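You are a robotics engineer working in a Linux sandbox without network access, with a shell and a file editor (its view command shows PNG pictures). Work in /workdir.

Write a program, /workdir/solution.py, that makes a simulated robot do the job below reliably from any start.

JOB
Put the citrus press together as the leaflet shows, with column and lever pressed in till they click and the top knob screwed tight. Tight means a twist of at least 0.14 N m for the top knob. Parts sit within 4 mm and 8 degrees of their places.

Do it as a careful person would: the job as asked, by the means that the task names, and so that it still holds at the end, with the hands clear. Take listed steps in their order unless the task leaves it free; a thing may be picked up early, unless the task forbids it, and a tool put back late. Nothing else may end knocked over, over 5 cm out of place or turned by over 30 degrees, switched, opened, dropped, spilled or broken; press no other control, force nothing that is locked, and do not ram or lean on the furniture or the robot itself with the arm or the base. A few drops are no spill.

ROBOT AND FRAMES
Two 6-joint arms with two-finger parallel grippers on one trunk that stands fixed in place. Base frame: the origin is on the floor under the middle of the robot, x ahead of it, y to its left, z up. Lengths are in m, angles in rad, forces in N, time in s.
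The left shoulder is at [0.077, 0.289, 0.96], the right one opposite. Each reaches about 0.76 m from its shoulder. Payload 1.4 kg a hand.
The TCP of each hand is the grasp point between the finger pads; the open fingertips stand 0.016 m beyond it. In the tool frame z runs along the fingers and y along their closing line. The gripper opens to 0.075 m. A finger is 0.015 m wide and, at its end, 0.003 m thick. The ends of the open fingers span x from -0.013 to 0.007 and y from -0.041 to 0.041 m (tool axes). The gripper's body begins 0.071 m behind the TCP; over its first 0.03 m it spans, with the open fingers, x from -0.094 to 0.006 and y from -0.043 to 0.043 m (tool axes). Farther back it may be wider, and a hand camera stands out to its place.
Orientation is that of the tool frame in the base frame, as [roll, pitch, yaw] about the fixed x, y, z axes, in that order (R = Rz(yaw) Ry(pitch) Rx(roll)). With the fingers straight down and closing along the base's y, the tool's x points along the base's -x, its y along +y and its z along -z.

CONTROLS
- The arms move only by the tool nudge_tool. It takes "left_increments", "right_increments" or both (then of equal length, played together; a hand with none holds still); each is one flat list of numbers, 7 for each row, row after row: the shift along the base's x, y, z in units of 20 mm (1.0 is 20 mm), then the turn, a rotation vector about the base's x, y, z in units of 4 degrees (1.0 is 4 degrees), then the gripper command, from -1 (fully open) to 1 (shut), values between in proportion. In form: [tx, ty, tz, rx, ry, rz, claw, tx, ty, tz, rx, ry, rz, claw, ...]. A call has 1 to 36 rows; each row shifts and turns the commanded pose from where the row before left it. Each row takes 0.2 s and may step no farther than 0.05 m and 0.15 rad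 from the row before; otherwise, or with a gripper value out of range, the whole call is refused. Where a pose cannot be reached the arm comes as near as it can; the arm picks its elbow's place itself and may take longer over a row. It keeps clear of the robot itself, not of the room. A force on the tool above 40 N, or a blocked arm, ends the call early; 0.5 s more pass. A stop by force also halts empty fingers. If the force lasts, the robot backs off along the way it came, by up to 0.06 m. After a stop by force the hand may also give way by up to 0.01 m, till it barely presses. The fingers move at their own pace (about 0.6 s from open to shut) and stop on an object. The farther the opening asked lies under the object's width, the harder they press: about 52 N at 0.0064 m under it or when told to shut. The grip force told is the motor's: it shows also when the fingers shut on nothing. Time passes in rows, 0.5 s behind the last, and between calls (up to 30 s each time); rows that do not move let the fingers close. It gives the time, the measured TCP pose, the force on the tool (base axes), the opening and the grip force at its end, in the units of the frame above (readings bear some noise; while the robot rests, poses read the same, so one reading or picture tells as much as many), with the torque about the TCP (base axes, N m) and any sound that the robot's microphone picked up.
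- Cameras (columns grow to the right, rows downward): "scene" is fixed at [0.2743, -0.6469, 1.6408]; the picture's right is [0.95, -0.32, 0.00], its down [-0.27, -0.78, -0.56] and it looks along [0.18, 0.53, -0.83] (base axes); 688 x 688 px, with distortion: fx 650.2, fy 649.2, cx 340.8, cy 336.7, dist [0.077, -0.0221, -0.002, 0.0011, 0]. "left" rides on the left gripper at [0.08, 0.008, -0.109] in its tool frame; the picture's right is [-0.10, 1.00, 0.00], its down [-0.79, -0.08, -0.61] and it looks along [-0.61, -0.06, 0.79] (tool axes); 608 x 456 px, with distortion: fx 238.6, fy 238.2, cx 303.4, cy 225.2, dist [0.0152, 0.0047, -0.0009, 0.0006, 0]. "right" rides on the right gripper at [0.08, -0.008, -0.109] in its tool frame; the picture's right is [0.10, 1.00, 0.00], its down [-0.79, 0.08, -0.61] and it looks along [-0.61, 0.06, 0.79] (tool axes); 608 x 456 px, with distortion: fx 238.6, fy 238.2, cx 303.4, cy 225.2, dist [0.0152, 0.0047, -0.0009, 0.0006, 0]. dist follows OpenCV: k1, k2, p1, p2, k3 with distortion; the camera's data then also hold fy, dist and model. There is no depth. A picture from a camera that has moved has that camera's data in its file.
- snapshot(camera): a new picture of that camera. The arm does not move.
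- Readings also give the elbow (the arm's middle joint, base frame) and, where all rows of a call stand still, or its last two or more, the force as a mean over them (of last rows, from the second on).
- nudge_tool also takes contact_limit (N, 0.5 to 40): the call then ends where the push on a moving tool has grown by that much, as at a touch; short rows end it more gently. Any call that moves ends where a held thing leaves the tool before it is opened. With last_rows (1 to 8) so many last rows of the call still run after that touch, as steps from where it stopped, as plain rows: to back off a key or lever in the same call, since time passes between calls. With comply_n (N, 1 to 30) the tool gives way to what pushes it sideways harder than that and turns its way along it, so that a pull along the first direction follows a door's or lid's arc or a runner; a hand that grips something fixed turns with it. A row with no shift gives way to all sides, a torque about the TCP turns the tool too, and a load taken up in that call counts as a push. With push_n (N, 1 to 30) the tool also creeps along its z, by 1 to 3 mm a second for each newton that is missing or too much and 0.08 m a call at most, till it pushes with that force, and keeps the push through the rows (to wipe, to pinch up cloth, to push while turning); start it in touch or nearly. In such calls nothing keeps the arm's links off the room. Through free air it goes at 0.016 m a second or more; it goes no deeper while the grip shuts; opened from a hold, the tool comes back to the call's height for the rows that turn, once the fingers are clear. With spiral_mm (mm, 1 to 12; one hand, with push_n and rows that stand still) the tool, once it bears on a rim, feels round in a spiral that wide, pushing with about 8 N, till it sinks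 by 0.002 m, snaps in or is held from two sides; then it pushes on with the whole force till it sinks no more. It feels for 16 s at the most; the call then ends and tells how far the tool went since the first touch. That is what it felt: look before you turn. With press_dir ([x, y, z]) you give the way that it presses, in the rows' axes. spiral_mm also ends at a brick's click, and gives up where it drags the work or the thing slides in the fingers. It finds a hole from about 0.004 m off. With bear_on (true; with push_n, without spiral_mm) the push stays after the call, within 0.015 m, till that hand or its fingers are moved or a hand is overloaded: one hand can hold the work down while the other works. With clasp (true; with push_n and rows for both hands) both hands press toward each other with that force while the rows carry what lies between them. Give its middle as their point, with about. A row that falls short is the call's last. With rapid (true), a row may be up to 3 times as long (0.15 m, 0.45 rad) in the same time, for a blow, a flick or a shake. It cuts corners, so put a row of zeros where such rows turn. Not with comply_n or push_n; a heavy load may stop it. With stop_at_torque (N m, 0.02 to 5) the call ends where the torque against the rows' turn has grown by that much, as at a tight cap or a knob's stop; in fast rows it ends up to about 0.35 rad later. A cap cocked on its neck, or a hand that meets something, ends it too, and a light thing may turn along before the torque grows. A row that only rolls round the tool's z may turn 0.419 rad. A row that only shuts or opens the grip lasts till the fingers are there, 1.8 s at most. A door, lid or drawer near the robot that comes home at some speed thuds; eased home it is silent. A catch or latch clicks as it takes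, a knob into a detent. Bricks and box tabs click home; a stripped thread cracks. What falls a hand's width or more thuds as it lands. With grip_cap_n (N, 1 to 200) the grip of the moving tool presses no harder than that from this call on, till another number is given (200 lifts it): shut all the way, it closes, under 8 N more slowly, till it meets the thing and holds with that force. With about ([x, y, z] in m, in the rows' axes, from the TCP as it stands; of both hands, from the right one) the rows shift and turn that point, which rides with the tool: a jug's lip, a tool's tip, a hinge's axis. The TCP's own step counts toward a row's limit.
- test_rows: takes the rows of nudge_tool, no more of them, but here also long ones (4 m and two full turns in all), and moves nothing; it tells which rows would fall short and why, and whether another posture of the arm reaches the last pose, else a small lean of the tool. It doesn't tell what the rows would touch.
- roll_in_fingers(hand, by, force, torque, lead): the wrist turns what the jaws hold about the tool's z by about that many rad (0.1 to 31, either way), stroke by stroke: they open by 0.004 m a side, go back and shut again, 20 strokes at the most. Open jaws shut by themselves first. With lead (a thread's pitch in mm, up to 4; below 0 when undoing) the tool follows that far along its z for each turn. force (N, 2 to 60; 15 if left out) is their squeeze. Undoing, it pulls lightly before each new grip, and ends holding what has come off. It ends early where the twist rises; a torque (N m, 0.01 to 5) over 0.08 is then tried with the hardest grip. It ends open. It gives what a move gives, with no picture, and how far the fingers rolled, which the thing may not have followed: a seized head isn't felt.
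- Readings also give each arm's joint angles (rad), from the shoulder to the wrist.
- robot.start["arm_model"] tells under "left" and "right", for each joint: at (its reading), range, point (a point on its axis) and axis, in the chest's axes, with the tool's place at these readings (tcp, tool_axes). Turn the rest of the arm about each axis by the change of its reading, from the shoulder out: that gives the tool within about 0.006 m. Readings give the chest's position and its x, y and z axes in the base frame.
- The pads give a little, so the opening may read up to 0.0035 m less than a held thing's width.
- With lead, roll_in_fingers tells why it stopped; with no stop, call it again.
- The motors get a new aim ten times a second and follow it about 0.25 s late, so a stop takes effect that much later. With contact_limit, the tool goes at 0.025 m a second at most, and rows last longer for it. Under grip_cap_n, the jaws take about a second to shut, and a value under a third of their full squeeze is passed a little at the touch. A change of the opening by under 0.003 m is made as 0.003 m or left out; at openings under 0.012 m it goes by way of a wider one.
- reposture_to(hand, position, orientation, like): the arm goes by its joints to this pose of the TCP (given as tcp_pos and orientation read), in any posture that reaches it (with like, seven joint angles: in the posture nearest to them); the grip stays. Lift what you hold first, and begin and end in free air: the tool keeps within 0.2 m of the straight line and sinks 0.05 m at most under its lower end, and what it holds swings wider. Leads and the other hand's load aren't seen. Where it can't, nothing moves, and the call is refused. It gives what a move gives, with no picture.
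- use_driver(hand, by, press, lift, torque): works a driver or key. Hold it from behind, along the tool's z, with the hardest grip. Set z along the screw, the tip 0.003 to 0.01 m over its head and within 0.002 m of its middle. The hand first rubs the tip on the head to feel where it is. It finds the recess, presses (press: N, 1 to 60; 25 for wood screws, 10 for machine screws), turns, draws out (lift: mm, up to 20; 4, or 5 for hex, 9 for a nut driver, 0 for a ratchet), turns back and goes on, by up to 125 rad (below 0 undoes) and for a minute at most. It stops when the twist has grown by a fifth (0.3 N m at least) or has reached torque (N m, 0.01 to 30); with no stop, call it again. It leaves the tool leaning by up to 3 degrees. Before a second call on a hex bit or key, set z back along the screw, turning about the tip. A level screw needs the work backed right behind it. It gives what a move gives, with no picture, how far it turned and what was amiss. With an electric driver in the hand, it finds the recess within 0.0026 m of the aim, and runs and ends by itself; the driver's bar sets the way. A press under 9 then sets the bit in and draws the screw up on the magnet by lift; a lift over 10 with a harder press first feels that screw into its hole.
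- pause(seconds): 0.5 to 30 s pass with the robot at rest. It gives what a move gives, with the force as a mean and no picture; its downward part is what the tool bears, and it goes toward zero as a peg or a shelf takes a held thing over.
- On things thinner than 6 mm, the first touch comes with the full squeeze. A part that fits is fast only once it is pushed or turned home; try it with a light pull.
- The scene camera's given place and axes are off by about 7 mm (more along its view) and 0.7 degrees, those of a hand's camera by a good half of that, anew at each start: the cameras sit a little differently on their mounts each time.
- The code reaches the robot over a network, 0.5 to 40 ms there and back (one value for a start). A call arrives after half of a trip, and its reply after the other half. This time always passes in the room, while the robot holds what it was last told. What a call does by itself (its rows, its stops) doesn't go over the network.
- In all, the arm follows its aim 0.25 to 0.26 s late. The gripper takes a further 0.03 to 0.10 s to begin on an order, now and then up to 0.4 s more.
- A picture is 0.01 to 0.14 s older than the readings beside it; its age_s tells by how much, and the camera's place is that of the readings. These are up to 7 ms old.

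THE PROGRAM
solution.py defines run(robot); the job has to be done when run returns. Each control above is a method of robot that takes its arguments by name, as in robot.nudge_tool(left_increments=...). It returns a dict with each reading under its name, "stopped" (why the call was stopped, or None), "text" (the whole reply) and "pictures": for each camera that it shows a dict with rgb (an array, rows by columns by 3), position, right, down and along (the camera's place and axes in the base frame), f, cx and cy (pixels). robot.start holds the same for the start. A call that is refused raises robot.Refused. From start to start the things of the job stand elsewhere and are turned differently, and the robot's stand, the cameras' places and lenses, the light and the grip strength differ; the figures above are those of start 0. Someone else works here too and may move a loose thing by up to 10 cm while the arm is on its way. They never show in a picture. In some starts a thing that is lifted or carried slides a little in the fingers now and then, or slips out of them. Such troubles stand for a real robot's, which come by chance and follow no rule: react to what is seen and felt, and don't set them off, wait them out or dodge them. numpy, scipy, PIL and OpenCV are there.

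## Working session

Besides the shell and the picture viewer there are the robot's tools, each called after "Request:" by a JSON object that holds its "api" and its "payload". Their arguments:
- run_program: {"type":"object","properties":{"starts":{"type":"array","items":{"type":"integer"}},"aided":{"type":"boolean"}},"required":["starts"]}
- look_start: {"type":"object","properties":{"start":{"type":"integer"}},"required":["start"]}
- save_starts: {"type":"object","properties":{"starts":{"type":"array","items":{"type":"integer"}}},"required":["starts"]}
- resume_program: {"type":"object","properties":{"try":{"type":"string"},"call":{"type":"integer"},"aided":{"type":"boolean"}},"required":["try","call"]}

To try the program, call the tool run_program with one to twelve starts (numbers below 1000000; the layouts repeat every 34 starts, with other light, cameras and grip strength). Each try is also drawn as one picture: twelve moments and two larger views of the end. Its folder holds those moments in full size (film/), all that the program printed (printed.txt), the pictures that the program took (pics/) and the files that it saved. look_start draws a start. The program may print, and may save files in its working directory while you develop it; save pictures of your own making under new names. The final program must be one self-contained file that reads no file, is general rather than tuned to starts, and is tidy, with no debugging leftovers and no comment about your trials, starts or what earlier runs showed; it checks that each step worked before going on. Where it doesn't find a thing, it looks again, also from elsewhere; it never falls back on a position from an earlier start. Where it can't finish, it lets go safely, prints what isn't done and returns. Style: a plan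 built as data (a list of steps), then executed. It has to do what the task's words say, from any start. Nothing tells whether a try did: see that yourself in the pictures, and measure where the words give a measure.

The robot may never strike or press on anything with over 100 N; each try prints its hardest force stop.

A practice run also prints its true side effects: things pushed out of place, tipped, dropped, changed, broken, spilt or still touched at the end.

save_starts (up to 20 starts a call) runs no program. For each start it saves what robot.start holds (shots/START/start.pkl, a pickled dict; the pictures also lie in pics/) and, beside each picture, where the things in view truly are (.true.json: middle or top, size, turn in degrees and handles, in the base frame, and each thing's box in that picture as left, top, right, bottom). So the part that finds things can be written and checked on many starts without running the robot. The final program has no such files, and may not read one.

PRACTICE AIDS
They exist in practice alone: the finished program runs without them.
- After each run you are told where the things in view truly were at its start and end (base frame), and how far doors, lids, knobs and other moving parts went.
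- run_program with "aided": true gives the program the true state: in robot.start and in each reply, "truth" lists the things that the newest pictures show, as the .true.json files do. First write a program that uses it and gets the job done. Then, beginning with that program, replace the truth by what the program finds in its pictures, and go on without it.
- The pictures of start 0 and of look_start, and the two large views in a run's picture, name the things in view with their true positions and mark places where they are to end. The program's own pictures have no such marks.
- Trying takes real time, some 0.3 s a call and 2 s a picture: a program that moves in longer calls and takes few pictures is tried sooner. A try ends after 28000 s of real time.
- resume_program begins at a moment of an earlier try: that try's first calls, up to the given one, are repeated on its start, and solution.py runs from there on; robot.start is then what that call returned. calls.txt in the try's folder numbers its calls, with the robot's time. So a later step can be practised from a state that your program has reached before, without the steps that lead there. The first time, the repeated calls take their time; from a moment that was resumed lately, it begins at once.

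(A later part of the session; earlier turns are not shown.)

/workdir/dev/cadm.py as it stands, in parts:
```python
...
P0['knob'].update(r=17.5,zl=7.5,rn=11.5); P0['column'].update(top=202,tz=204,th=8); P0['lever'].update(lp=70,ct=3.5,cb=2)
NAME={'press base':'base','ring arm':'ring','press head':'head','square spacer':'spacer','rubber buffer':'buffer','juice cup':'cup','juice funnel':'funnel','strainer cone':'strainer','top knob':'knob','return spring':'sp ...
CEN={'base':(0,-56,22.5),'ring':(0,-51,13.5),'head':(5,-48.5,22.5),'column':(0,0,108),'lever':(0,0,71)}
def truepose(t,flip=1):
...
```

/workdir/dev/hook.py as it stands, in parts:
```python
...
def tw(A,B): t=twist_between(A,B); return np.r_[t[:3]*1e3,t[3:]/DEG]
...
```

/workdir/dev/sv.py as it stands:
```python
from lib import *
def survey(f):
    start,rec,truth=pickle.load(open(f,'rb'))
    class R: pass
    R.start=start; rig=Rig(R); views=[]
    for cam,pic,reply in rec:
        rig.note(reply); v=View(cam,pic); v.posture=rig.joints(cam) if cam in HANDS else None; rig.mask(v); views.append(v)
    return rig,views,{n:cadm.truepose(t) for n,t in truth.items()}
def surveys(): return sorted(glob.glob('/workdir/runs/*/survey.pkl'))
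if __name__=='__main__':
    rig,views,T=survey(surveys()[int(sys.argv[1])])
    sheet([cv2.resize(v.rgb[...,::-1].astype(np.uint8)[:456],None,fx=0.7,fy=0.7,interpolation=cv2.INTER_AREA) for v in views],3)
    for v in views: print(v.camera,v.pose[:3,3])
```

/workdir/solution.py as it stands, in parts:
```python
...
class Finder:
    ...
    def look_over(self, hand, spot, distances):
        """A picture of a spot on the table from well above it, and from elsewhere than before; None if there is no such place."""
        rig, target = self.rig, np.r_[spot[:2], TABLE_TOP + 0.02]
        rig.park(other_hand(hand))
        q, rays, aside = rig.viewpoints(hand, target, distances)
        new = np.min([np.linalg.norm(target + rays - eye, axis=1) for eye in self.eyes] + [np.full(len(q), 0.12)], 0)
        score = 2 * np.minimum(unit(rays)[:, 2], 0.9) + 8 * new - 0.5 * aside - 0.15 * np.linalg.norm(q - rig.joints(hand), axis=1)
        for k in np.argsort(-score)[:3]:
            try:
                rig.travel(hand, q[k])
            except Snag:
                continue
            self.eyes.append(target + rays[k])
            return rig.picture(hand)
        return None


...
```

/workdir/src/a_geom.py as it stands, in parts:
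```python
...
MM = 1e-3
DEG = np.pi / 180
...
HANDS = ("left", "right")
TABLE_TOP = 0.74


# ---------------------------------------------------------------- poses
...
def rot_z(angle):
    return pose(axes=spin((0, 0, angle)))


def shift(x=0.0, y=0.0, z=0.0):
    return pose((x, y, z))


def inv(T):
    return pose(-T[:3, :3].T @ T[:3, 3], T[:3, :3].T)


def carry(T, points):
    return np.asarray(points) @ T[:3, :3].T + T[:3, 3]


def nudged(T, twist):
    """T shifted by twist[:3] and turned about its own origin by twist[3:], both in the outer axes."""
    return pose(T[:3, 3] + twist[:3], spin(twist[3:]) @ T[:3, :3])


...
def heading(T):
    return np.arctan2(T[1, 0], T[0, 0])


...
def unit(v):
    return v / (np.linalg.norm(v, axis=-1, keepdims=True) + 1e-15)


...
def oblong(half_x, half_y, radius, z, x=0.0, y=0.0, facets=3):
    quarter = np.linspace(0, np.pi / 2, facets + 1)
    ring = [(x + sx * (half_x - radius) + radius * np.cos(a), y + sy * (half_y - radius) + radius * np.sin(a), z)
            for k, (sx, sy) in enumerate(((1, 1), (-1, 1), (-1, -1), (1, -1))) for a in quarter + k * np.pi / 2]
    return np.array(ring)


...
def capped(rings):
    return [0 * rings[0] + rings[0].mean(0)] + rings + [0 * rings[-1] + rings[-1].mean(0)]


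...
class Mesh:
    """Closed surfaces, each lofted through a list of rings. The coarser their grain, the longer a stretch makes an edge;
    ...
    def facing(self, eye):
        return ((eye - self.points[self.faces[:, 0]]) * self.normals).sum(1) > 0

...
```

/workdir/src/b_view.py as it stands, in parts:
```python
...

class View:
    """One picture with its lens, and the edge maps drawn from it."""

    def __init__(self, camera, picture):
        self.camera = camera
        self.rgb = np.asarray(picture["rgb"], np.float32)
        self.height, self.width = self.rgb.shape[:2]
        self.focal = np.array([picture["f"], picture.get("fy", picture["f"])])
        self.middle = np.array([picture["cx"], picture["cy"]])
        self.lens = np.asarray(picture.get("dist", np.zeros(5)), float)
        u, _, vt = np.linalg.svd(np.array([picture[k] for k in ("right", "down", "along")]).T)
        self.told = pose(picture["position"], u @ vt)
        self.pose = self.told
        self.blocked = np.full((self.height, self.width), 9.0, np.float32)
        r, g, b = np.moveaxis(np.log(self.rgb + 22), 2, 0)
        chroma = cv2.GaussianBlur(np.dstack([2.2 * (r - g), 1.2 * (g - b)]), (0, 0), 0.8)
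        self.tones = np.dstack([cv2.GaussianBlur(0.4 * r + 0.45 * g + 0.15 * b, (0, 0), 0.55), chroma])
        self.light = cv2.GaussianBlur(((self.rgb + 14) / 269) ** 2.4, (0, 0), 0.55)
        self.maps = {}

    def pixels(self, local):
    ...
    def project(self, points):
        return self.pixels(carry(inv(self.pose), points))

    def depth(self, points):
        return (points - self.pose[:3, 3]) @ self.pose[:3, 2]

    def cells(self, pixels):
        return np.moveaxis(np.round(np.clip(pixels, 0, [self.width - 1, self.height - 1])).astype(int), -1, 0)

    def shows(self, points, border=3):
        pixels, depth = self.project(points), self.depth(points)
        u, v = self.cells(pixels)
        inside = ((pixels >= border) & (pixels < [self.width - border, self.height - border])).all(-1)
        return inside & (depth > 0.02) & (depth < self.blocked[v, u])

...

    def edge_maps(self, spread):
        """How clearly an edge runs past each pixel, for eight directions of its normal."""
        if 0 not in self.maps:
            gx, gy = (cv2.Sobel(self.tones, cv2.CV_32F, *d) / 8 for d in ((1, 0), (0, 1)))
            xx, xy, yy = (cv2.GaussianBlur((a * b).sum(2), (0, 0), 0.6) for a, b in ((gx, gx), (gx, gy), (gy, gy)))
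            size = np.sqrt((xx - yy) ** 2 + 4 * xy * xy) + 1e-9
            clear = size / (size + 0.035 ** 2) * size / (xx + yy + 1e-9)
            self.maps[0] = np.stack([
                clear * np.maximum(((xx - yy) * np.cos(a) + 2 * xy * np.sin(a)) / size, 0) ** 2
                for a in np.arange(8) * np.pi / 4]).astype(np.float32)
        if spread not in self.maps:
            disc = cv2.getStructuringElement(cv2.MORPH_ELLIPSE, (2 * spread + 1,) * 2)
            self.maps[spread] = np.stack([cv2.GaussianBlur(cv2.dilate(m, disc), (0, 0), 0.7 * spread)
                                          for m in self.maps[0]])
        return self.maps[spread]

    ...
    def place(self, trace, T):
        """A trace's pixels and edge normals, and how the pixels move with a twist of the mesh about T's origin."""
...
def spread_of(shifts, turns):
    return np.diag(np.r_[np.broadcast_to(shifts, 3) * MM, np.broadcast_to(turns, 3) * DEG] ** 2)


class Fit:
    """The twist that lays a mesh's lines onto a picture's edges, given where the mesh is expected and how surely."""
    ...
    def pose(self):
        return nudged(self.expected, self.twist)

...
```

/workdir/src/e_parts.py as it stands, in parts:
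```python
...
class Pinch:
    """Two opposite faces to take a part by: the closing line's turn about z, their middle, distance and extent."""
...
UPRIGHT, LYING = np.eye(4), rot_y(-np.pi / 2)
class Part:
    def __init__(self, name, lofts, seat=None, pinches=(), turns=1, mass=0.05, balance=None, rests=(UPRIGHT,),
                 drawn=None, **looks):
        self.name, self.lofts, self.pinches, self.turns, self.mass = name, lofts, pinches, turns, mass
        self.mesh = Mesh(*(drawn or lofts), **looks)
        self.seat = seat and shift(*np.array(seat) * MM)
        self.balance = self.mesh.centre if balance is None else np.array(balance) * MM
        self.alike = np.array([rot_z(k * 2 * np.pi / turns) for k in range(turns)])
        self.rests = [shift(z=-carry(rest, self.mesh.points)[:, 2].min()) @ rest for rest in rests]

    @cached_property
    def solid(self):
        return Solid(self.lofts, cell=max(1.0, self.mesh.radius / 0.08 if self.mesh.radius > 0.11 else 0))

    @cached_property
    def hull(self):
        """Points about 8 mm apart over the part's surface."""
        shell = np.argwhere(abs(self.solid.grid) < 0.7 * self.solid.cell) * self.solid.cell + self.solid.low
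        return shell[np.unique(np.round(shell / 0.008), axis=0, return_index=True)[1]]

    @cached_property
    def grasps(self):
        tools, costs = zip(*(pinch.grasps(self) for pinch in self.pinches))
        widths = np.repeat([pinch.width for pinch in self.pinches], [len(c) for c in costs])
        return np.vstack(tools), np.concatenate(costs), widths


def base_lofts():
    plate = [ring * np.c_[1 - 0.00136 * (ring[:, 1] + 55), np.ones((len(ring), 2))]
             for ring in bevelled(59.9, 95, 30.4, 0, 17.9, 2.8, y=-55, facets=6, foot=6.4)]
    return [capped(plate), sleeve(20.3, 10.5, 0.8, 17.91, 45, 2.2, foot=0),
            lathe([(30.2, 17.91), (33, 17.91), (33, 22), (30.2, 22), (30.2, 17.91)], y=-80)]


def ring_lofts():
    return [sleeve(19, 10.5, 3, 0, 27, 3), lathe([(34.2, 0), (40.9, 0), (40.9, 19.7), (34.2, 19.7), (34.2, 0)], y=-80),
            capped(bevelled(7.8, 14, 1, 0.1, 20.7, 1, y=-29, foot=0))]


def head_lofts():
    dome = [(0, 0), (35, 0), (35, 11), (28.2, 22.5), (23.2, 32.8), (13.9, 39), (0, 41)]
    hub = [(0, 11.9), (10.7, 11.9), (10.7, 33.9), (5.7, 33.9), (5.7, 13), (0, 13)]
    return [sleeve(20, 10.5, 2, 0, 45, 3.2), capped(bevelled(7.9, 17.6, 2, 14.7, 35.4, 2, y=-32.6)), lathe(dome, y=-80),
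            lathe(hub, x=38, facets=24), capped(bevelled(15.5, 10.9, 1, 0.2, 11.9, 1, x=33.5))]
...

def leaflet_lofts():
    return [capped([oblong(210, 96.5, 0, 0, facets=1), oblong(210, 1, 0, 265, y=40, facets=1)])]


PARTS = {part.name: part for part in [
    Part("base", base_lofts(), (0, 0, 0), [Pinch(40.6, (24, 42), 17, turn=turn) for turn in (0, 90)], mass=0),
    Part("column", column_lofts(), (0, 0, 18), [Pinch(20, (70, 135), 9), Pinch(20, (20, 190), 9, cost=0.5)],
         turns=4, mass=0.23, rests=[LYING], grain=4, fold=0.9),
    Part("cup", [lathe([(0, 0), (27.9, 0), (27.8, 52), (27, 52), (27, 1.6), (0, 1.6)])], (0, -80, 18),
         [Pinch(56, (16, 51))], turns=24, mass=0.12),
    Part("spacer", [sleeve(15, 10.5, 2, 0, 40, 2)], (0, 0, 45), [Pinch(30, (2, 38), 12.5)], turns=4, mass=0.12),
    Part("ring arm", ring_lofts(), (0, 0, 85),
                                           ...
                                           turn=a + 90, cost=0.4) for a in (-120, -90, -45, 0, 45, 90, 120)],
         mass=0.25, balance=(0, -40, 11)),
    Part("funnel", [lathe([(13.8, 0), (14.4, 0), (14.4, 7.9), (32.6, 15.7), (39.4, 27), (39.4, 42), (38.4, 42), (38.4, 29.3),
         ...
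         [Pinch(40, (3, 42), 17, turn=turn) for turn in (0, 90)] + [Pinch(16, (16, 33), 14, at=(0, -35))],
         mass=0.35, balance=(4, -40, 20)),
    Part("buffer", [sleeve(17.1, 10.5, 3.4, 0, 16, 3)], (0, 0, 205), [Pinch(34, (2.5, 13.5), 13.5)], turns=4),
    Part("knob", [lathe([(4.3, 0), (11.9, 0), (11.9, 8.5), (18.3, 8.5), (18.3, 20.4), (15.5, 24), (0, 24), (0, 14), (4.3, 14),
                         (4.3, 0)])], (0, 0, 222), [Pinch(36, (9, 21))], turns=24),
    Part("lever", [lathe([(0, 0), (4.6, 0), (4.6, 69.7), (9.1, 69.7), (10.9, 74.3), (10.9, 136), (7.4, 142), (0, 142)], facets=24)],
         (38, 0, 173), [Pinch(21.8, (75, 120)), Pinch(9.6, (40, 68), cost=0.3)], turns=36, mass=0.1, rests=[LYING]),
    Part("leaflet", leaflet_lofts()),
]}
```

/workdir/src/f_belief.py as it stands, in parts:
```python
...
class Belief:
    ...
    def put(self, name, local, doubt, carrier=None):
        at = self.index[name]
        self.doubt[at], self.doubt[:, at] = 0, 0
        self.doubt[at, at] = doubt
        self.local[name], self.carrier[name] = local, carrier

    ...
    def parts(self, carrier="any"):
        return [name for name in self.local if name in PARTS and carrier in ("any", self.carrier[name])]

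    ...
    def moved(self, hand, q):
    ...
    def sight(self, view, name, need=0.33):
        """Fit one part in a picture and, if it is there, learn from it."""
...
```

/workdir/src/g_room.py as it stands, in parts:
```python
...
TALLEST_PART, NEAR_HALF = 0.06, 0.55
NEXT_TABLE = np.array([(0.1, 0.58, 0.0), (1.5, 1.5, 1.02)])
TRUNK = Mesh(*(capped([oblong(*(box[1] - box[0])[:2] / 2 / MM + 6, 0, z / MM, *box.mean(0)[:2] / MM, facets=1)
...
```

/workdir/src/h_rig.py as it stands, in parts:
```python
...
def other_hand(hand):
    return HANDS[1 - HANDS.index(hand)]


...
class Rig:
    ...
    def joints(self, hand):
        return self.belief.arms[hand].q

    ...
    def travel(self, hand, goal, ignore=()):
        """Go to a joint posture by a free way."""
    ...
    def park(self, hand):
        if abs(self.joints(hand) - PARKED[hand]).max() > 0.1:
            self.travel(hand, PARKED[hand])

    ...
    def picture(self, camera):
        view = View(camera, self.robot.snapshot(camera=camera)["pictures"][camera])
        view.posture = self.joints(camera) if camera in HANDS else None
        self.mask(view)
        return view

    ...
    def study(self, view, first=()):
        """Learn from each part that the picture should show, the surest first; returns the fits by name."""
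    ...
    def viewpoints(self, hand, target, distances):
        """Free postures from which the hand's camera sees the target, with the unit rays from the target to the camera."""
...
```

View /workdir/v/a.png

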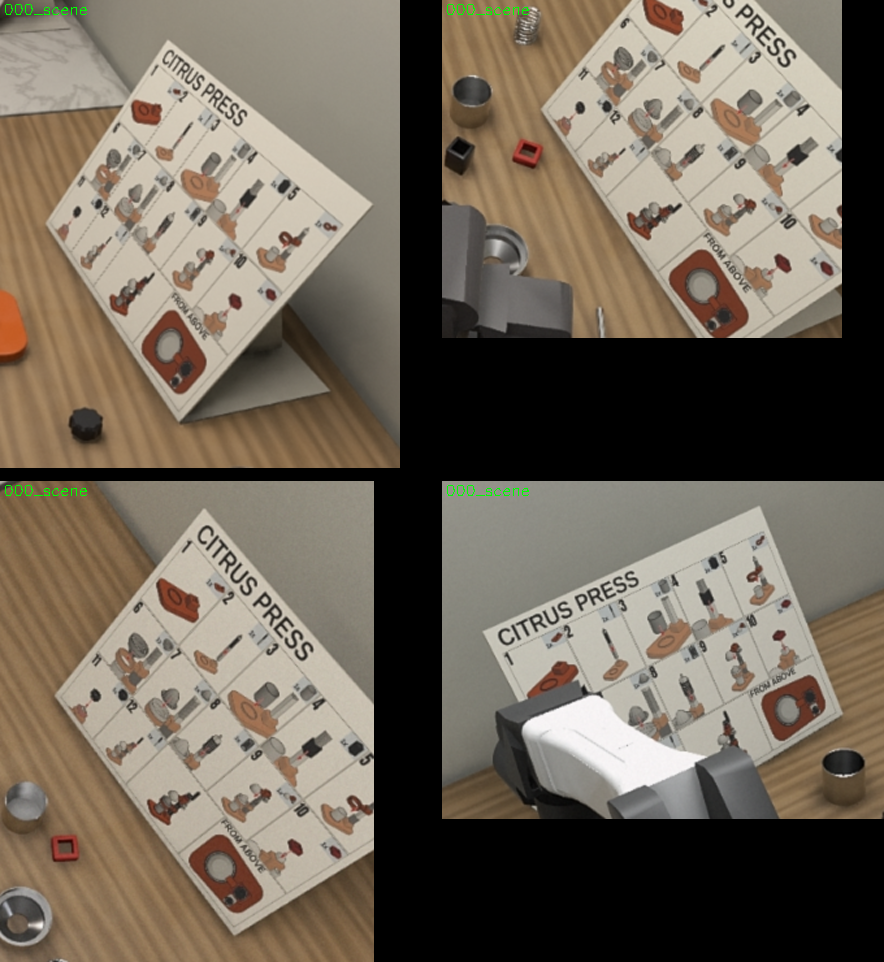

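```bash
cd /workdir; sed -i 's/NEXT_TABLE = np.array(\[(0.1, 0.58, 0.0)/NEXT_TABLE = np.array([(0.1, 0.5, 0.0)/' src/g_room.py
python - <<'E'
s=open('/workdir/src/e_parts.py').read()
s=s.replace('''def leaflet_lofts():
    return [capped([oblong(210, 96.5, 0, 0, facets=1), oblong(210, 1, 0, 265, y=40, facets=1)])]
''','''def leaflet_lofts(depth):
    return [capped([oblong(210, depth / 2, 0, 0, y=depth / 2 - 96.5, facets=1), oblong(210, 0.5, 0, 265, y=40, facets=1)])]
''').replace('Part("leaflet", leaflet_lofts()),','Part("leaflet", leaflet_lofts(193), drawn=leaflet_lofts(1), grain=3),')
open('/workdir/src/e_parts.py','w').write(s)
s=open('/workdir/src/b_view.py').read()
s=s.replace('''    def cells(self, pixels):''','''    def on_table(self):
        """Where each pixel's ray meets the level of the table top."""
        grid = np.dstack(np.meshgrid(np.arange(self.width), np.arange(self.height))).astype(float)
        flat = (grid - self.middle) / self.focal
        for _ in range(3):
            flat -= (self.pixels(np.dstack([flat, np.ones(flat.shape[:2])])) - grid) / self.focal
        rays = flat @ self.pose[:3, :2].T + self.pose[:3, 2]
        return self.pose[:2, 3] + rays[..., :2] * (TABLE_TOP - self.pose[2, 3]) / np.minimum(rays[..., 2:], -0.01)

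    def cells(self, pixels):''')
open('/workdir/src/b_view.py','w').write(s)
E
cat > dev/t10.py <<'E'
from sv import *
def against_wood(view):
    x,y=np.moveaxis(view.on_table(),2,0)
    top=(x>0.3)&(x<0.8)&(y>-0.65)&(y<0.4)&(view.blocked>8)
    t=view.tones
    middle=np.median(t[top],0)
    sample=t[top][::7]
    for w in (0.3,0.2,0.15,0.15): 
        k=np.exp(-0.5*(((sample-middle)/[2*w,w,w])**2).sum(1)); middle=k@sample/k.sum()
    wood=middle
    for s in (40,14):
        like=(np.exp(-0.5*(((t-wood)/[0.22,0.09,0.09])**2).sum(2))*(view.blocked>8)).astype(np.float32)[...,None]
        wood=(cv2.GaussianBlur(t*like,(0,0),s)+0.02*wood)/(cv2.GaussianBlur(like,(0,0),s)[...,None]+0.02)
    return t-wood,middle
def calibrated(f):
    rig,views,T=survey(f); B=rig.belief
    for n,P in T.items(): B.put(n,P,spread_of((1,1,1 if n=='lever' else 0.15),(2,2,1) if n=='lever' else (0.1,0.1,1 if n!='spring' else 90)))
    for v in views:
        if v.posture is not None: B.moved(v.camera,v.posture)
        v.pose=B.pose(v.camera+' camera'); v.fits=rig.study(v); v.pose=B.pose(v.camera+' camera')
    return rig,views,T
if __name__=='__main__':
    S={}; M=[]
    for f in surveys()[:12]:
        rig,views,T=calibrated(f)
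        print(f[14:26],[f"{sum(x.good for x in v.fits.values())}/{len(v.fits)}" for v in views])
        for v in views:
            if sum(x.good for x in v.fits.values())<2: continue
            d,m=against_wood(v); M.append(m)
            for n,P in T.items():
                p=carry(P,PARTS[n].hull); p=p[v.shows(p)]
                if len(p): u,w=v.cells(v.project(p)); S.setdefault(n,[]).append(d[w,u][::1+len(p)//100])
            g=np.c_[np.random.uniform((0.4,-0.55),(0.58,0.3),(400,2)),np.full(400,0.74)]; g=g[v.shows(g)]
            g=g[np.min([np.linalg.norm(g-carry(P,PARTS[n].mesh.centre),axis=1)-PARTS[n].mesh.radius for n,P in T.items()],0,initial=1)>0.03]
            u,w=v.cells(v.project(g)); S.setdefault('table',[]).append(d[w,u])
    print('wood',np.percentile(M,(0,10,50,90,100),axis=0).T)
    for n,x in S.items(): print('%-9s'%n,*np.percentile(np.vstack(x),(2,10,30,50,70,90,98),axis=0).T)
E
cd dev; time python t10.py
```

```text
032_start102 ['12/12', '8/9', '8/8', '9/9', '10/10', '11/11', '10/10', '3/3', '7/7']
032_start103 ['12/12', '9/10', '8/9', '9/10', '7/8', '10/11', '8/8', '10/10', '8/8']Traceback (most recent call last):
  File "/workdir/dev/t10.py", line 25, in <module>
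    rig,views,T=calibrated(f)
                ~~~~~~~~~~^^^
  File "/workdir/dev/t10.py", line 16, in calibrated
    rig,views,T=survey(f); B=rig.belief
                ~~~~~~^^^
  File "/workdir/dev/sv.py", line 8, in survey
    return rig,views,{n:cadm.truepose(t) for n,t in truth.items()}
                        ~~~~~~~~~~~~~^^^
  File "/workdir/dev/cadm.py", line 49, in truepose
    n=NAME[t['name']]; c=np.array(CEN.get(n,(0,0,t['size'][2]*500)))*MM
      ~~~~^^^^^^^^^^^
KeyError: 'press leaflet'

real	0m13.333s
user	0m14.752s
sys	0m0.510s
```

```bash
cd /workdir/dev; sed -i "s/^NAME={'press base'/NAME={'press leaflet':'leaflet','press base'/; s/^CEN={'base':(0,-56,22.5),'ring':(0,-51,13.5),'head':(5,-48.5,22.5)/CEN={'base':(0,-55,22.5),'ring':(0,-51,13.5),'head':(7,-47.5,22.5)/" cadm.py; time python t10.py
```

```text
032_start102 ['12/12', '8/9', '8/8', '9/9', '10/10', '11/11', '10/10', '3/3', '7/7']
032_start103 ['12/12', '9/10', '8/9', '9/10', '7/8', '10/11', '8/8', '10/10', '8/8']
033_start106 ['6/13', '11/11', '8/8', '8/9', '9/11', '11/12', '8/8', '5/5', '8/8']
033_start108 ['9/11', '11/12', '6/6', '8/8', '11/11', '11/12', '6/6', '4/4', '6/6']
033_start111 ['13/13', '12/12', '10/10', '12/12', '11/12', '10/12', '11/11', '4/4', '8/8']
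033_start113 ['12/12', '7/8', '7/7', '8/8', '12/12', '10/11', '9/9', '3/3', '9/9']
033_start115 ['10/11', '11/12', '7/7', '8/8', '12/12', '12/13', '8/8', '4/4', '8/8']
033_start117 ['11/12', '13/13', '7/7', '10/10', '12/12', '11/12', '7/7', '5/5', '7/7']
033_start120 ['13/13', '9/12', '10/10', '10/10', '13/13', '12/12', '10/10', '4/4', '6/6']
033_start123 ['12/12', '9/9', '9/9', '11/11', '9/9', '10/10', '9/9', '6/6', '8/8']
033_start127 ['12/13', '10/11', '6/6', '8/8', '10/11', '12/13', '7/7', '2/2', '7/7']
033_start131 ['12/12', '11/12', '7/7', '10/10', '8/9', '9/10', '11/11', '5/5', '6/6']
wood [[4.82 4.91 5.02 5.13 5.25]
 [0.22 0.28 0.39 0.47 0.56]
 [0.24 0.27 0.31 0.38 0.41]]
base      [-0.9  -0.67 -0.23 -0.07 -0.02  0.04  0.12] [0.33 0.67 0.85 0.91 0.95 1.11 1.29] [0.03 0.14 0.26 0.32 0.37 0.45 0.57]
cup       [-1.24 -0.81 -0.42 -0.29 -0.22 -0.1   0.06] [-0.38 -0.34 -0.03  0.01  0.03  0.06  0.09] [-0.3  -0.26 -0.03  0.01  0.02  0.05  0.08]
spacer    [-1.7  -1.26 -1.11 -1.   -0.75 -0.38 -0.16] [-0.35 -0.28 -0.14 -0.07 -0.02  0.03  0.09] [-0.3  -0.25 -0.17 -0.1  -0.04  0.01  0.05]
ring arm  [-1.06 -0.83 -0.65 -0.38 -0.09  0.03  0.1 ] [0.15 0.37 0.69 0.82 0.89 1.   1.14] [0.01 0.08 0.21 0.29 0.35 0.43 0.51]
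funnel    [-0.97 -0.7  -0.42 -0.26 -0.15  0.09  0.57] [-0.37 -0.34 -0.28 -0.16 -0.01  0.04  0.09] [-0.29 -0.26 -0.21 -0.13 -0.01  0.03  0.07]
strainer  [-0.88 -0.65 -0.4  -0.27 -0.1   0.17  0.48] [-0.36 -0.33 -0.26 -0.17 -0.09 -0.02  0.03] [-0.29 -0.25 -0.2  -0.14 -0.09 -0.04  0.01]
spring    [-0.52 -0.37 -0.23 -0.14 -0.04  0.11  0.28] [-0.3  -0.26 -0.21 -0.17 -0.13 -0.06 -0.01] [-0.26 -0.23 -0.18 -0.15 -0.12 -0.06 -0.03]
head      [-1.09 -0.73 -0.44 -0.25 -0.07  0.15  0.5 ] [-0.38 -0.34 -0.05  0.24  0.82  0.97  1.09] [-0.3  -0.24 -0.08  0.06  0.25  0.39  0.48]
buffer    [-1.25 -1.08 -0.8  -0.5  -0.28 -0.18 -0.07] [0.14 0.4  0.95 1.25 1.38 1.54 1.72] [-0.23 -0.2  -0.16 -0.12 -0.07 -0.02  0.02]
column    [-0.6  -0.46 -0.24 -0.01  0.23  0.41  0.54] [-0.38 -0.34 -0.31 -0.28 -0.2  -0.01  0.07] [-0.28 -0.24 -0.21 -0.18 -0.15 -0.01  0.07]
knob      [-1.26 -1.15 -0.96 -0.72 -0.63 -0.39 -0.12] [-0.36 -0.33 -0.28 -0.17 -0.08 -0.02  0.02] [-0.31 -0.29 -0.25 -0.19 -0.11 -0.05 -0.02]
lever     [-1.11 -0.81 -0.53 -0.3  -0.09  0.06  0.19] [-0.36 -0.33 -0.25 -0.17 -0.12 -0.06 -0.  ] [-0.31 -0.29 -0.23 -0.17 -0.11 -0.07 -0.02]
table     [-0.16 -0.06 -0.02  0.01  0.04  0.07  0.09] [-0.18 -0.02 -0.01 -0.    0.01  0.02  0.03] [-0.16 -0.01 -0.    0.    0.01  0.01  0.02]
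leaflet   [-0.42 -0.18  0.16  0.35  0.41  0.45  0.52] [-0.45 -0.37 -0.33 -0.32 -0.29  0.02  0.67] [-0.24 -0.22 -0.19 -0.17 -0.15 -0.06  0.02]
real	1m19.155s
user	1m24.119s
sys	0m2.524s
```

```bash
cd /workdir; python - <<'E'
s=open('src/b_view.py').read()
s=s.replace('''class View:
''','''ORANGE, RED, BLACK, GREY, PAPER, NOT_WOOD = range(6)


def ramp(value, low, high):
    return np.clip((value - low) / (high - low), 0, 1)


class View:
''')
s=s.replace('''        self.maps = {}
''','''        self.maps, self.posture = {}, None
''')
s=s.replace('''    def edge_maps(self, spread):''','''    @cached_property
    def tints(self):
        """How far each pixel belongs to each colour class, judged against the wood around it."""
        spots = self.on_table()
        free = (self.blocked > 8).astype(np.float32)
        sample = self.tones[((spots > TABLE_MIDDLE[0]) & (spots < TABLE_MIDDLE[1])).all(2) & (free > 0)][::5]
        sample = sample[(sample[:, 1] > 0.12) & (sample[:, 1] < 0.75) & (sample[:, 2] > 0.15)]
        if len(sample) < 100:
            return None
        wood = np.median(sample, 0)
        for width in (0.2, 0.15, 0.15):
            like = np.exp(-0.5 * (((sample - wood) / [2 * width, width, width]) ** 2).sum(1))
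            wood = like @ sample / like.sum()
        for reach in (40, 14):
            like = (np.exp(-0.5 * (((self.tones - wood) / [0.22, 0.09, 0.09]) ** 2).sum(2)) * free).astype(np.float32)
            wood = ((cv2.GaussianBlur(self.tones * like[..., None], (0, 0), reach) + 0.02 * wood)
                    / (cv2.GaussianBlur(like, (0, 0), reach)[..., None] + 0.02))
        bright, red, yellow = np.moveaxis(self.tones - wood, 2, 0)
        odd = ramp(np.sqrt((bright / 0.2) ** 2 + (red / 0.12) ** 2 + (yellow / 0.1) ** 2), 0.6, 1.4)
        warm, orange = ramp(red, 0.2, 0.45), ramp(yellow - 0.1 * red, -0.04, 0.04)
        return np.dstack([warm * orange, warm * (1 - orange), (1 - warm) * ramp(-bright, 0.3, 0.65), (1 - warm) * odd,
                          ramp(bright, -0.1, 0.15) * ramp(-red, 0.1, 0.2), odd]).astype(np.float32)

    def clear_of(self, pieces):
        """The pixels that show none of these meshes."""
        covered = np.zeros((self.height, self.width), np.uint8)
        for mesh, T in pieces:
            corners = carry(T, mesh.points)[mesh.faces[mesh.facing(carry(inv(T), self.pose[:3, 3]))]]
            for outline in np.round(np.clip(self.project(corners[self.depth(corners).min(1) > 0.012]), -3000, 3000)):
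                cv2.fillConvexPoly(covered, outline.astype(np.int32), 1)
        return cv2.dilate(covered, np.ones((5, 5), np.uint8)) == 0

    def edge_maps(self, spread):''')
open('src/b_view.py','w').write(s)
s=open('src/a_geom.py').read()
s=s.replace("TABLE_TOP = 0.74\n","TABLE_TOP = 0.74\nTABLE_MIDDLE = np.array([(0.25, -0.68), (0.8, 0.42)])\n")
open('src/a_geom.py','w').write(s)

s=open('src/e_parts.py').read()
s=s.replace('''                 drawn=None, **looks):
''','''                 drawn=None, tint=GREY, steel=None, **looks):
''').replace('''        self.mesh = Mesh(*(drawn or lofts), **looks)
''','''        self.mesh, self.tint, self.steel = Mesh(*(drawn or lofts), **looks), tint, steel
''').replace('''    @cached_property
    def hull(self):
        """Points about 8 mm apart over the part's surface."""
        shell = np.argwhere(abs(self.solid.grid) < 0.7 * self.solid.cell) * self.solid.cell + self.solid.low
        return shell[np.unique(np.round(shell / 0.008), axis=0, return_index=True)[1]]
''','''    def layer(self, distance):
        """Points about 8 mm apart, that far off the part's surface."""
        shell = np.argwhere(abs(self.solid.grid - distance) < 0.7 * self.solid.cell) * self.solid.cell + self.solid.low
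        return shell[np.unique(np.round(shell / 0.008), axis=0, return_index=True)[1]]

    @cached_property
    def hull(self):
        return self.layer(0.0)

    @cached_property
    def halo(self):
        return self.layer(0.008 if self.mesh.radius < 0.2 else 0.014)

    def tints(self, points):
        return np.where(self.steel(*(points / MM).T), GREY, self.tint) if self.steel else np.full(len(points), self.tint)
''')
s=s.replace("for turn in (0, 90)], mass=0),","for turn in (0, 90)], mass=0, tint=ORANGE),")
s=s.replace("turns=4, mass=0.12),","turns=4, mass=0.12,\n         tint=BLACK),")
s=s.replace("mass=0.25, balance=(0, -40, 11)),","mass=0.25, balance=(0, -40, 11), tint=ORANGE),")
s=s.replace("mass=0.35, balance=(4, -40, 20)),","mass=0.35, balance=(4, -40, 20), tint=ORANGE, steel=lambda x, y, z: (y < -50) | ((x > 24) & (z > 12))),")
s=s.replace("13.5)], turns=4),","13.5)], turns=4, tint=RED),")
s=s.replace("[Pinch(36, (9, 21))], turns=24),","[Pinch(36, (9, 21))], turns=24, tint=BLACK),")
s=s.replace("mass=0.1, rests=[LYING]),","mass=0.1, rests=[LYING],\n         tint=BLACK, steel=lambda x, y, z: z < 70),")
s=s.replace("drawn=leaflet_lofts(1), grain=3),","drawn=leaflet_lofts(1), tint=PAPER, grain=3),")
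open('src/e_parts.py','w').write(s)
E
cat > src/i_finder.py <<'E'


# ---------------------------------------------------------------- finding things

SURVEY = {"left": [(0.34, 0.27), (0.58, 0.22), (0.58, -0.05), (0.34, 0.0)],
          "right": [(0.34, -0.22), (0.58, -0.25), (0.58, -0.52), (0.34, -0.5)]}
SEARCHED = np.array([(0.1, -0.8), (0.92, 0.5)])


class Volume:
    """The colours that some pictures show at each point of a grid over the table, leaving out the things that are known."""

    def __init__(self, views, known, cell, height):
        self.cell, self.border = cell, 26
        self.low = np.r_[SEARCHED[0] - self.border * cell, TABLE_TOP + cell / 2]
        self.shape = np.r_[np.ceil(np.ptp(SEARCHED, axis=0) / cell) + 2 * self.border, np.ceil(height / cell)].astype(int)
        cells = np.indices(self.shape).reshape(3, -1).T
        self.inner = np.flatnonzero(((cells[:, :2] >= self.border) & (cells[:, :2] < self.shape[:2] - self.border)).all(1))
        self.points = self.low + cells * cell
        points, total = self.points[self.inner], np.zeros((len(cells), 6), np.float32)
        weights, least = np.zeros(len(cells)), np.ones(len(cells))
        for view in views:
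            shown = np.flatnonzero(view.shows(points))
            u, v = view.cells(view.project(points[shown]))
            clear = view.clear_of(known)[v, u]
            at, tints = self.inner[shown[clear]], view.tints[v[clear], u[clear]]
            weight = np.minimum(view.focal[0] * MM / view.depth(self.points[at]), 0.9) ** 2
            total[at] += weight[:, None] * tints
            weights[at] += weight
            least[at] = np.minimum(least[at], tints[:, NOT_WOOD])
        self.tints = total / (weights[:, None] + 0.015)
        self.filled = (self.tints[:, NOT_WOOD] + np.where(weights > 0, least, 0.5)) / 2

    def offsets(self, points):
        cells = np.round(points / self.cell - (0, 0, 0.5)).astype(int)
        return np.clip(cells, (-self.border, -self.border, 0), (self.border, self.border, self.shape[2] - 1)) @ (
            self.shape[1] * self.shape[2], self.shape[2], 1)

    def candidates(self, part, rests, count):
        """The poses at which the part's colours are there and the space around it is empty, best first, with their scores."""
        chance, found = np.random.default_rng(0), []
        feet = self.inner[::self.shape[2]]
        tinted = ndimage.maximum_filter(self.tints[:, part.tint].reshape(self.shape).max(2), 7)
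        feet = feet[tinted.ravel()[feet // self.shape[2]] > 0.35]
        inside = chance.permutation(part.hull)[:120]
        for rest in rests if len(feet) else ():
            rest = shift(*-carry(rest, part.mesh.centre)[:2]) @ rest
            outside = chance.permutation(part.halo[carry(rest, part.halo)[:, 2] > 0])[:160]
            turns = part.turns if abs(rest[2, 2]) > 0.99 else 1
            for yaw in np.arange(0, 2 * np.pi / turns - 0.01, np.clip(0.011 / part.mesh.radius, 0.12, 0.4)):
                T = rot_z(yaw) @ rest
                there = feet[:, None] + self.offsets(carry(T, inside))
                likely = feet[self.tints[there[:, :16], part.tints(inside[:16])].mean(1) > 0.3]
                score = (self.tints[likely[:, None] + self.offsets(carry(T, inside)), part.tints(inside)].mean(1)
                         - self.filled[likely[:, None] + self.offsets(carry(T, outside))].mean(1))
                found += [(score[k], shift(*self.points[likely[k], :2], TABLE_TOP) @ T) for k in np.argsort(-score)[:300]]
        chosen = []
        for score, T in sorted(found, key=lambda one: -one[0]):
            if len(chosen) == count or score < 0.05:
                break
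            if all(np.linalg.norm(carry(T, part.mesh.centre) - carry(kept, part.mesh.centre)) > 0.025
                   or (abs(part.alike @ inv(kept)[None] @ T - np.eye(4))[:, :3, :3].max((1, 2)).min() > 0.7) for _, kept in chosen):
                chosen.append((score, T))
        return chosen


def resting_doubt(name, place, turn):
    """The doubt of a thing that lies on the table; the lever rocks on its thick end."""
    return spread_of((place, place, 1.0), (2, 2, turn)) if name == "lever" else spread_of((place, place, 0.15), (0.1, 0.1, turn))


class Finder:
    def __init__(self, rig):
        self.rig, self.belief, self.eyes = rig, rig.belief, []

    def look_over(self, hand, spot, distances):
        """A picture of a spot on the table from well above it, and from elsewhere than before; None if there is no such place."""
        rig, target = self.rig, np.r_[spot[:2], TABLE_TOP + 0.02]
        rig.park(other_hand(hand))
        q, rays, aside = rig.viewpoints(hand, target, distances)
        new = np.min([np.linalg.norm(target + rays - eye, axis=1) for eye in self.eyes] + [np.full(len(q), 0.12)], 0)
        score = 2 * np.minimum(unit(rays)[:, 2], 0.9) + 8 * new - 0.5 * aside - 0.15 * np.linalg.norm(q - rig.joints(hand), axis=1)
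        for k in np.argsort(-score)[:3]:
            try:
                rig.travel(hand, q[k])
            except Snag:
                continue
            self.eyes.append(target + rays[k])
            return rig.picture(hand)
        return None

    def revisit(self, views):
        """Go through earlier pictures, with the belief's arm put back to where each was taken."""
        for view in views:
            now = self.rig.joints(view.camera) if view.camera in HANDS else None
            if now is not None:
                self.belief.moved(view.camera, view.posture)
            view.pose = self.belief.pose(view.camera + " camera")
            yield view
            view.pose = self.belief.pose(view.camera + " camera")
            if now is not None:
                self.belief.moved(view.camera, now)

    def known(self):
        return [(PARTS[name].mesh, self.belief.pose(name)) for name in self.belief.parts()]

    def checked(self, part, T, views, place=4, turn=6):
        """A candidate laid onto the edges of the pictures that show it best: how well it fits them, and its better pose."""
        def size(view):
            points = carry(T, part.hull)
            return view.shows(points).mean() ** 2 * min(view.focal[0] * MM / max(view.depth(points.mean(0)), 0.05), 1.0)

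        supports = []
        for view in sorted(views, key=size, reverse=True)[:4]:
            doubt = resting_doubt(part.name, place, 90 if part.turns > 30 and False else turn) + spread_of(1.5, 0.3)
            fit = Fit(view, part.mesh, T, doubt, self.known())
            if fit.seen > 25:
                supports.append(fit.support)
                if fit.support > 0.4 and len(supports) == 1:
                    T = nudged(T, fit.twist * (1, 1, 0, 0, 0, 1))
        return supports, T

    def find_base(self, views):
        """The base is found in one picture alone; by it the cameras of all the others are set right."""
        part, options = PARTS["base"], []
        for view in self.revisit(views):
            for score, T in Volume([view], [], 0.008, 0.05).candidates(part, part.rests, 2):
                fit = Fit(view, part.mesh, T, spread_of((8, 8, 6), (2, 2, 6)))
                options.append((fit.support * min(fit.seen, 150), fit.support, T, view))
        _, support, T, first = max(options, key=lambda option: option[0], default=(0, 0, None, None))
        if support > 0.45:
            self.belief.put("base", T, resting_doubt("base", 30, 6))
            for view in self.revisit([first] + [view for view in views if view is not first]):
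                self.belief.sight(view, "base", 0.42)
E
cat > dev/t11.py <<'E'
from sv import *
for f in surveys()[int(sys.argv[1]):int(sys.argv[2])]:
    rig,views,T=survey(f); B=rig.belief; F=Finder(rig); t=time.time()
    _s=B.sight; L=[]
    def sg(v,n,need=0.33): r=_s(v,n,need); L.append(f'{v.camera[0]}{r.support:.2f}/{r.surprise:.1f}' if r.seen else '-'); return r
    B.sight=sg
    F.find_base(views); print(f[14:26],tw(T['base'],B.pose('base')),*L,'%.1fs'%(time.time()-t)); t=time.time()
    list(F.revisit(views)); off=B.pose('base')@inv(T['base'])
    p=PARTS['leaflet']
    c=Volume(views,F.known(),0.012,0.29).candidates(p,p.rests,3)
    for s,P in c:
        sup,Q=F.checked(p,P,views,15,4); print('  leaflet %.2f'%s,np.array(sup),Q[:2,3],round(heading(Q)/DEG),tw(off@T['leaflet'],Q)[[0,1,5]] if 'leaflet' in T else '')
    B.put('leaflet',F.checked(p,c[0][1],views,15,4)[1],resting_doubt('leaflet',5,1))
    print('%.1fs'%(time.time()-t)); t=time.time()
    V=Volume(views,F.known(),0.005,0.065); print('%.1fs'%(time.time()-t))
    for n,p in PARTS.items():
        if n in B.local: continue
        o=[]
        for s,P in V.candidates(p,p.rests,3):
            sup,Q=F.checked(p,P,views); d={m:np.linalg.norm(carry(Q,p.mesh.centre)-carry(off@T[m],PARTS[m].mesh.centre)) for m in T}; m=min(d,key=d.get)
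            o.append(f"{m[:4]}{d[m]*1e3:.0f} {s:.2f} {np.mean(sup or [0]):.2f}")
        print('  %-9s'%n,' | '.join(o))
    print('%.1fs'%(time.time()-t))
E
cd dev; python t11.py 0 3
```

```text
032_start102 [-0.54  0.45  0.   -0.    0.05 -0.01] l0.79/1.1 s0.76/0.8 l0.75/0.6 l0.74/1.5 l0.74/1.0 r0.77/1.4 r0.77/1.9 - r0.83/1.5 6.8s
  leaflet 0.08 [0.11 0.39 0.16 0.45] [ 0.84 -0.1 ] 144 
  leaflet 0.08 [0.14 0.2  0.52 0.52] [ 0.86 -0.14] 117 
  leaflet 0.08 [0.13 0.48 0.18 0.46] [ 0.86 -0.1 ] 117 
3.3s
0.7s
  column    colu1 0.64 0.71 | leve44 0.57 0.29 | colu24 0.56 0.61
  cup       cup5 0.39 0.72 | stra7 0.34 0.29 | funn14 0.33 0.33
  spacer    spac1 0.46 0.76 | spac5 0.39 0.35 | stra205 0.35 0.25
  ring arm  ring1 0.39 0.78 | ring51 0.33 0.60 | ring34 0.32 0.57
  funnel    cup8 0.37 0.15 | funn3 0.30 0.72 | cup19 0.30 0.21
  strainer  stra5 0.48 0.72 | leve38 0.44 0.16 | knob10 0.44 0.19
  spring    spri5 0.44 0.45 | knob12 0.38 0.24 | stra16 0.36 0.18
  head      head4 0.33 0.58 | head35 0.24 0.14 | head42 0.22 0.17
  buffer    buff2 0.58 0.78 | buff25 0.20 0.22 | buff3 0.17 0.78
  knob      knob1 0.43 0.59 | spac8 0.40 0.35 | leve50 0.33 0.25
  lever     leve2 0.61 0.72 | leve23 0.44 0.57 | spri85 0.44 0.24
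13.0s
032_start103 [-6.41 -4.08  0.    0.03  0.05  0.15] r0.82/1.6 s0.74/2.4 l0.72/0.5 l0.68/1.0 l0.67/1.8 l0.67/0.9 r0.78/3.0 r0.77/1.1 r0.84/1.7 5.9s
  leaflet 0.11 [0.22 0.42 0.29 0.29] [ 0.84 -0.1 ] 96 
  leaflet 0.09 [0.   0.15 0.04 0.  ] [0.76 0.44] 0 
  leaflet 0.09 [0.64 0.78 0.77 0.85] [ 0.89 -0.08] -86 
2.8s
0.7s
  column    colu2 0.68 0.72 | colu23 0.57 0.61 | colu11 0.57 0.67
  cup       stra6 0.42 0.25 | cup1 0.38 0.68 | base168 0.37 0.09
  spacer    knob9 0.46 0.26 | knob11 0.43 0.26 | spac2 0.42 0.74
  ring arm  ring2 0.49 0.80 | ring32 0.38 0.62 | ring53 0.36 0.58
  funnel    base182 0.36 0.07 | base170 0.35 0.07 | cup7 0.35 0.15
  strainer  stra1 0.66 0.74 | knob11 0.53 0.12 | leve41 0.50 0.15
  spring    spri1 0.47 0.40 | spac4 0.44 0.26 | stra18 0.40 0.19
  head      head2 0.45 0.60 | knob45 0.32 0.20 | head51 0.29 0.19
  buffer    buff4 0.56 0.71 | buff6 0.09 0.71 | buff24 0.08 0.22
  knob      knob0 0.49 0.61 | leve54 0.28 0.30 | spac11 0.22 0.40
  lever     leve3 0.55 0.70 | spac174 0.41 0.34 | spac223 0.40 0.31
11.6s
033_start106 [ 0.17  0.92 -0.   -0.02  0.05  0.07] l0.79/2.2 s0.78/1.6 l0.83/1.1 l0.80/2.1 l0.74/1.0 r0.71/2.1 r0.67/2.3 r0.77/0.4 r0.73/1.2 6.0s
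  leaflet 0.13 [0.   0.3  0.23 0.  ] [0.71 0.43] -2 [-74.93 602.61  80.45]
  leaflet 0.11 [0.01 0.11 0.01] [0.51 0.44] 179 [-280.75  618.64  -98.31]
  leaflet 0.10 [0.   0.21 0.12 0.5 ] [0.57 0.44] 0 [-220.14  614.63   82.93]
3.1s
0.7s
  column    colu1 0.75 0.70 | colu21 0.61 0.61 | colu11 0.61 0.66
  cup       funn17 0.33 0.34 | stra9 0.33 0.28 | cup1 0.31 0.73
  spacer    knob9 0.59 0.24 | spac1 0.58 0.76 | spac2 0.55 0.34
  ring arm  ring1 0.54 0.84 | ring54 0.45 0.61 | ring30 0.42 0.59
  funnel    cup11 0.31 0.13 | funn4 0.31 0.73 | funn2 0.30 0.74
  strainer  knob12 0.58 0.13 | stra5 0.56 0.65 | spac6 0.53 0.19
  spring    spac4 0.50 0.23 | spri2 0.49 0.46 | knob13 0.42 0.20
  head      head2 0.31 0.59 | colu68 0.29 0.11 | ring93 0.26 0.09
  buffer    buff1 0.59 0.83 | buff1 0.17 0.82 | buff29 0.08 0.18
  knob      knob2 0.59 0.61 | spac8 0.40 0.33 | leve51 0.32 0.26
  lever     leve4 0.52 0.75 | colu190 0.42 0.22 | colu139 0.40 0.41
12.1s
```

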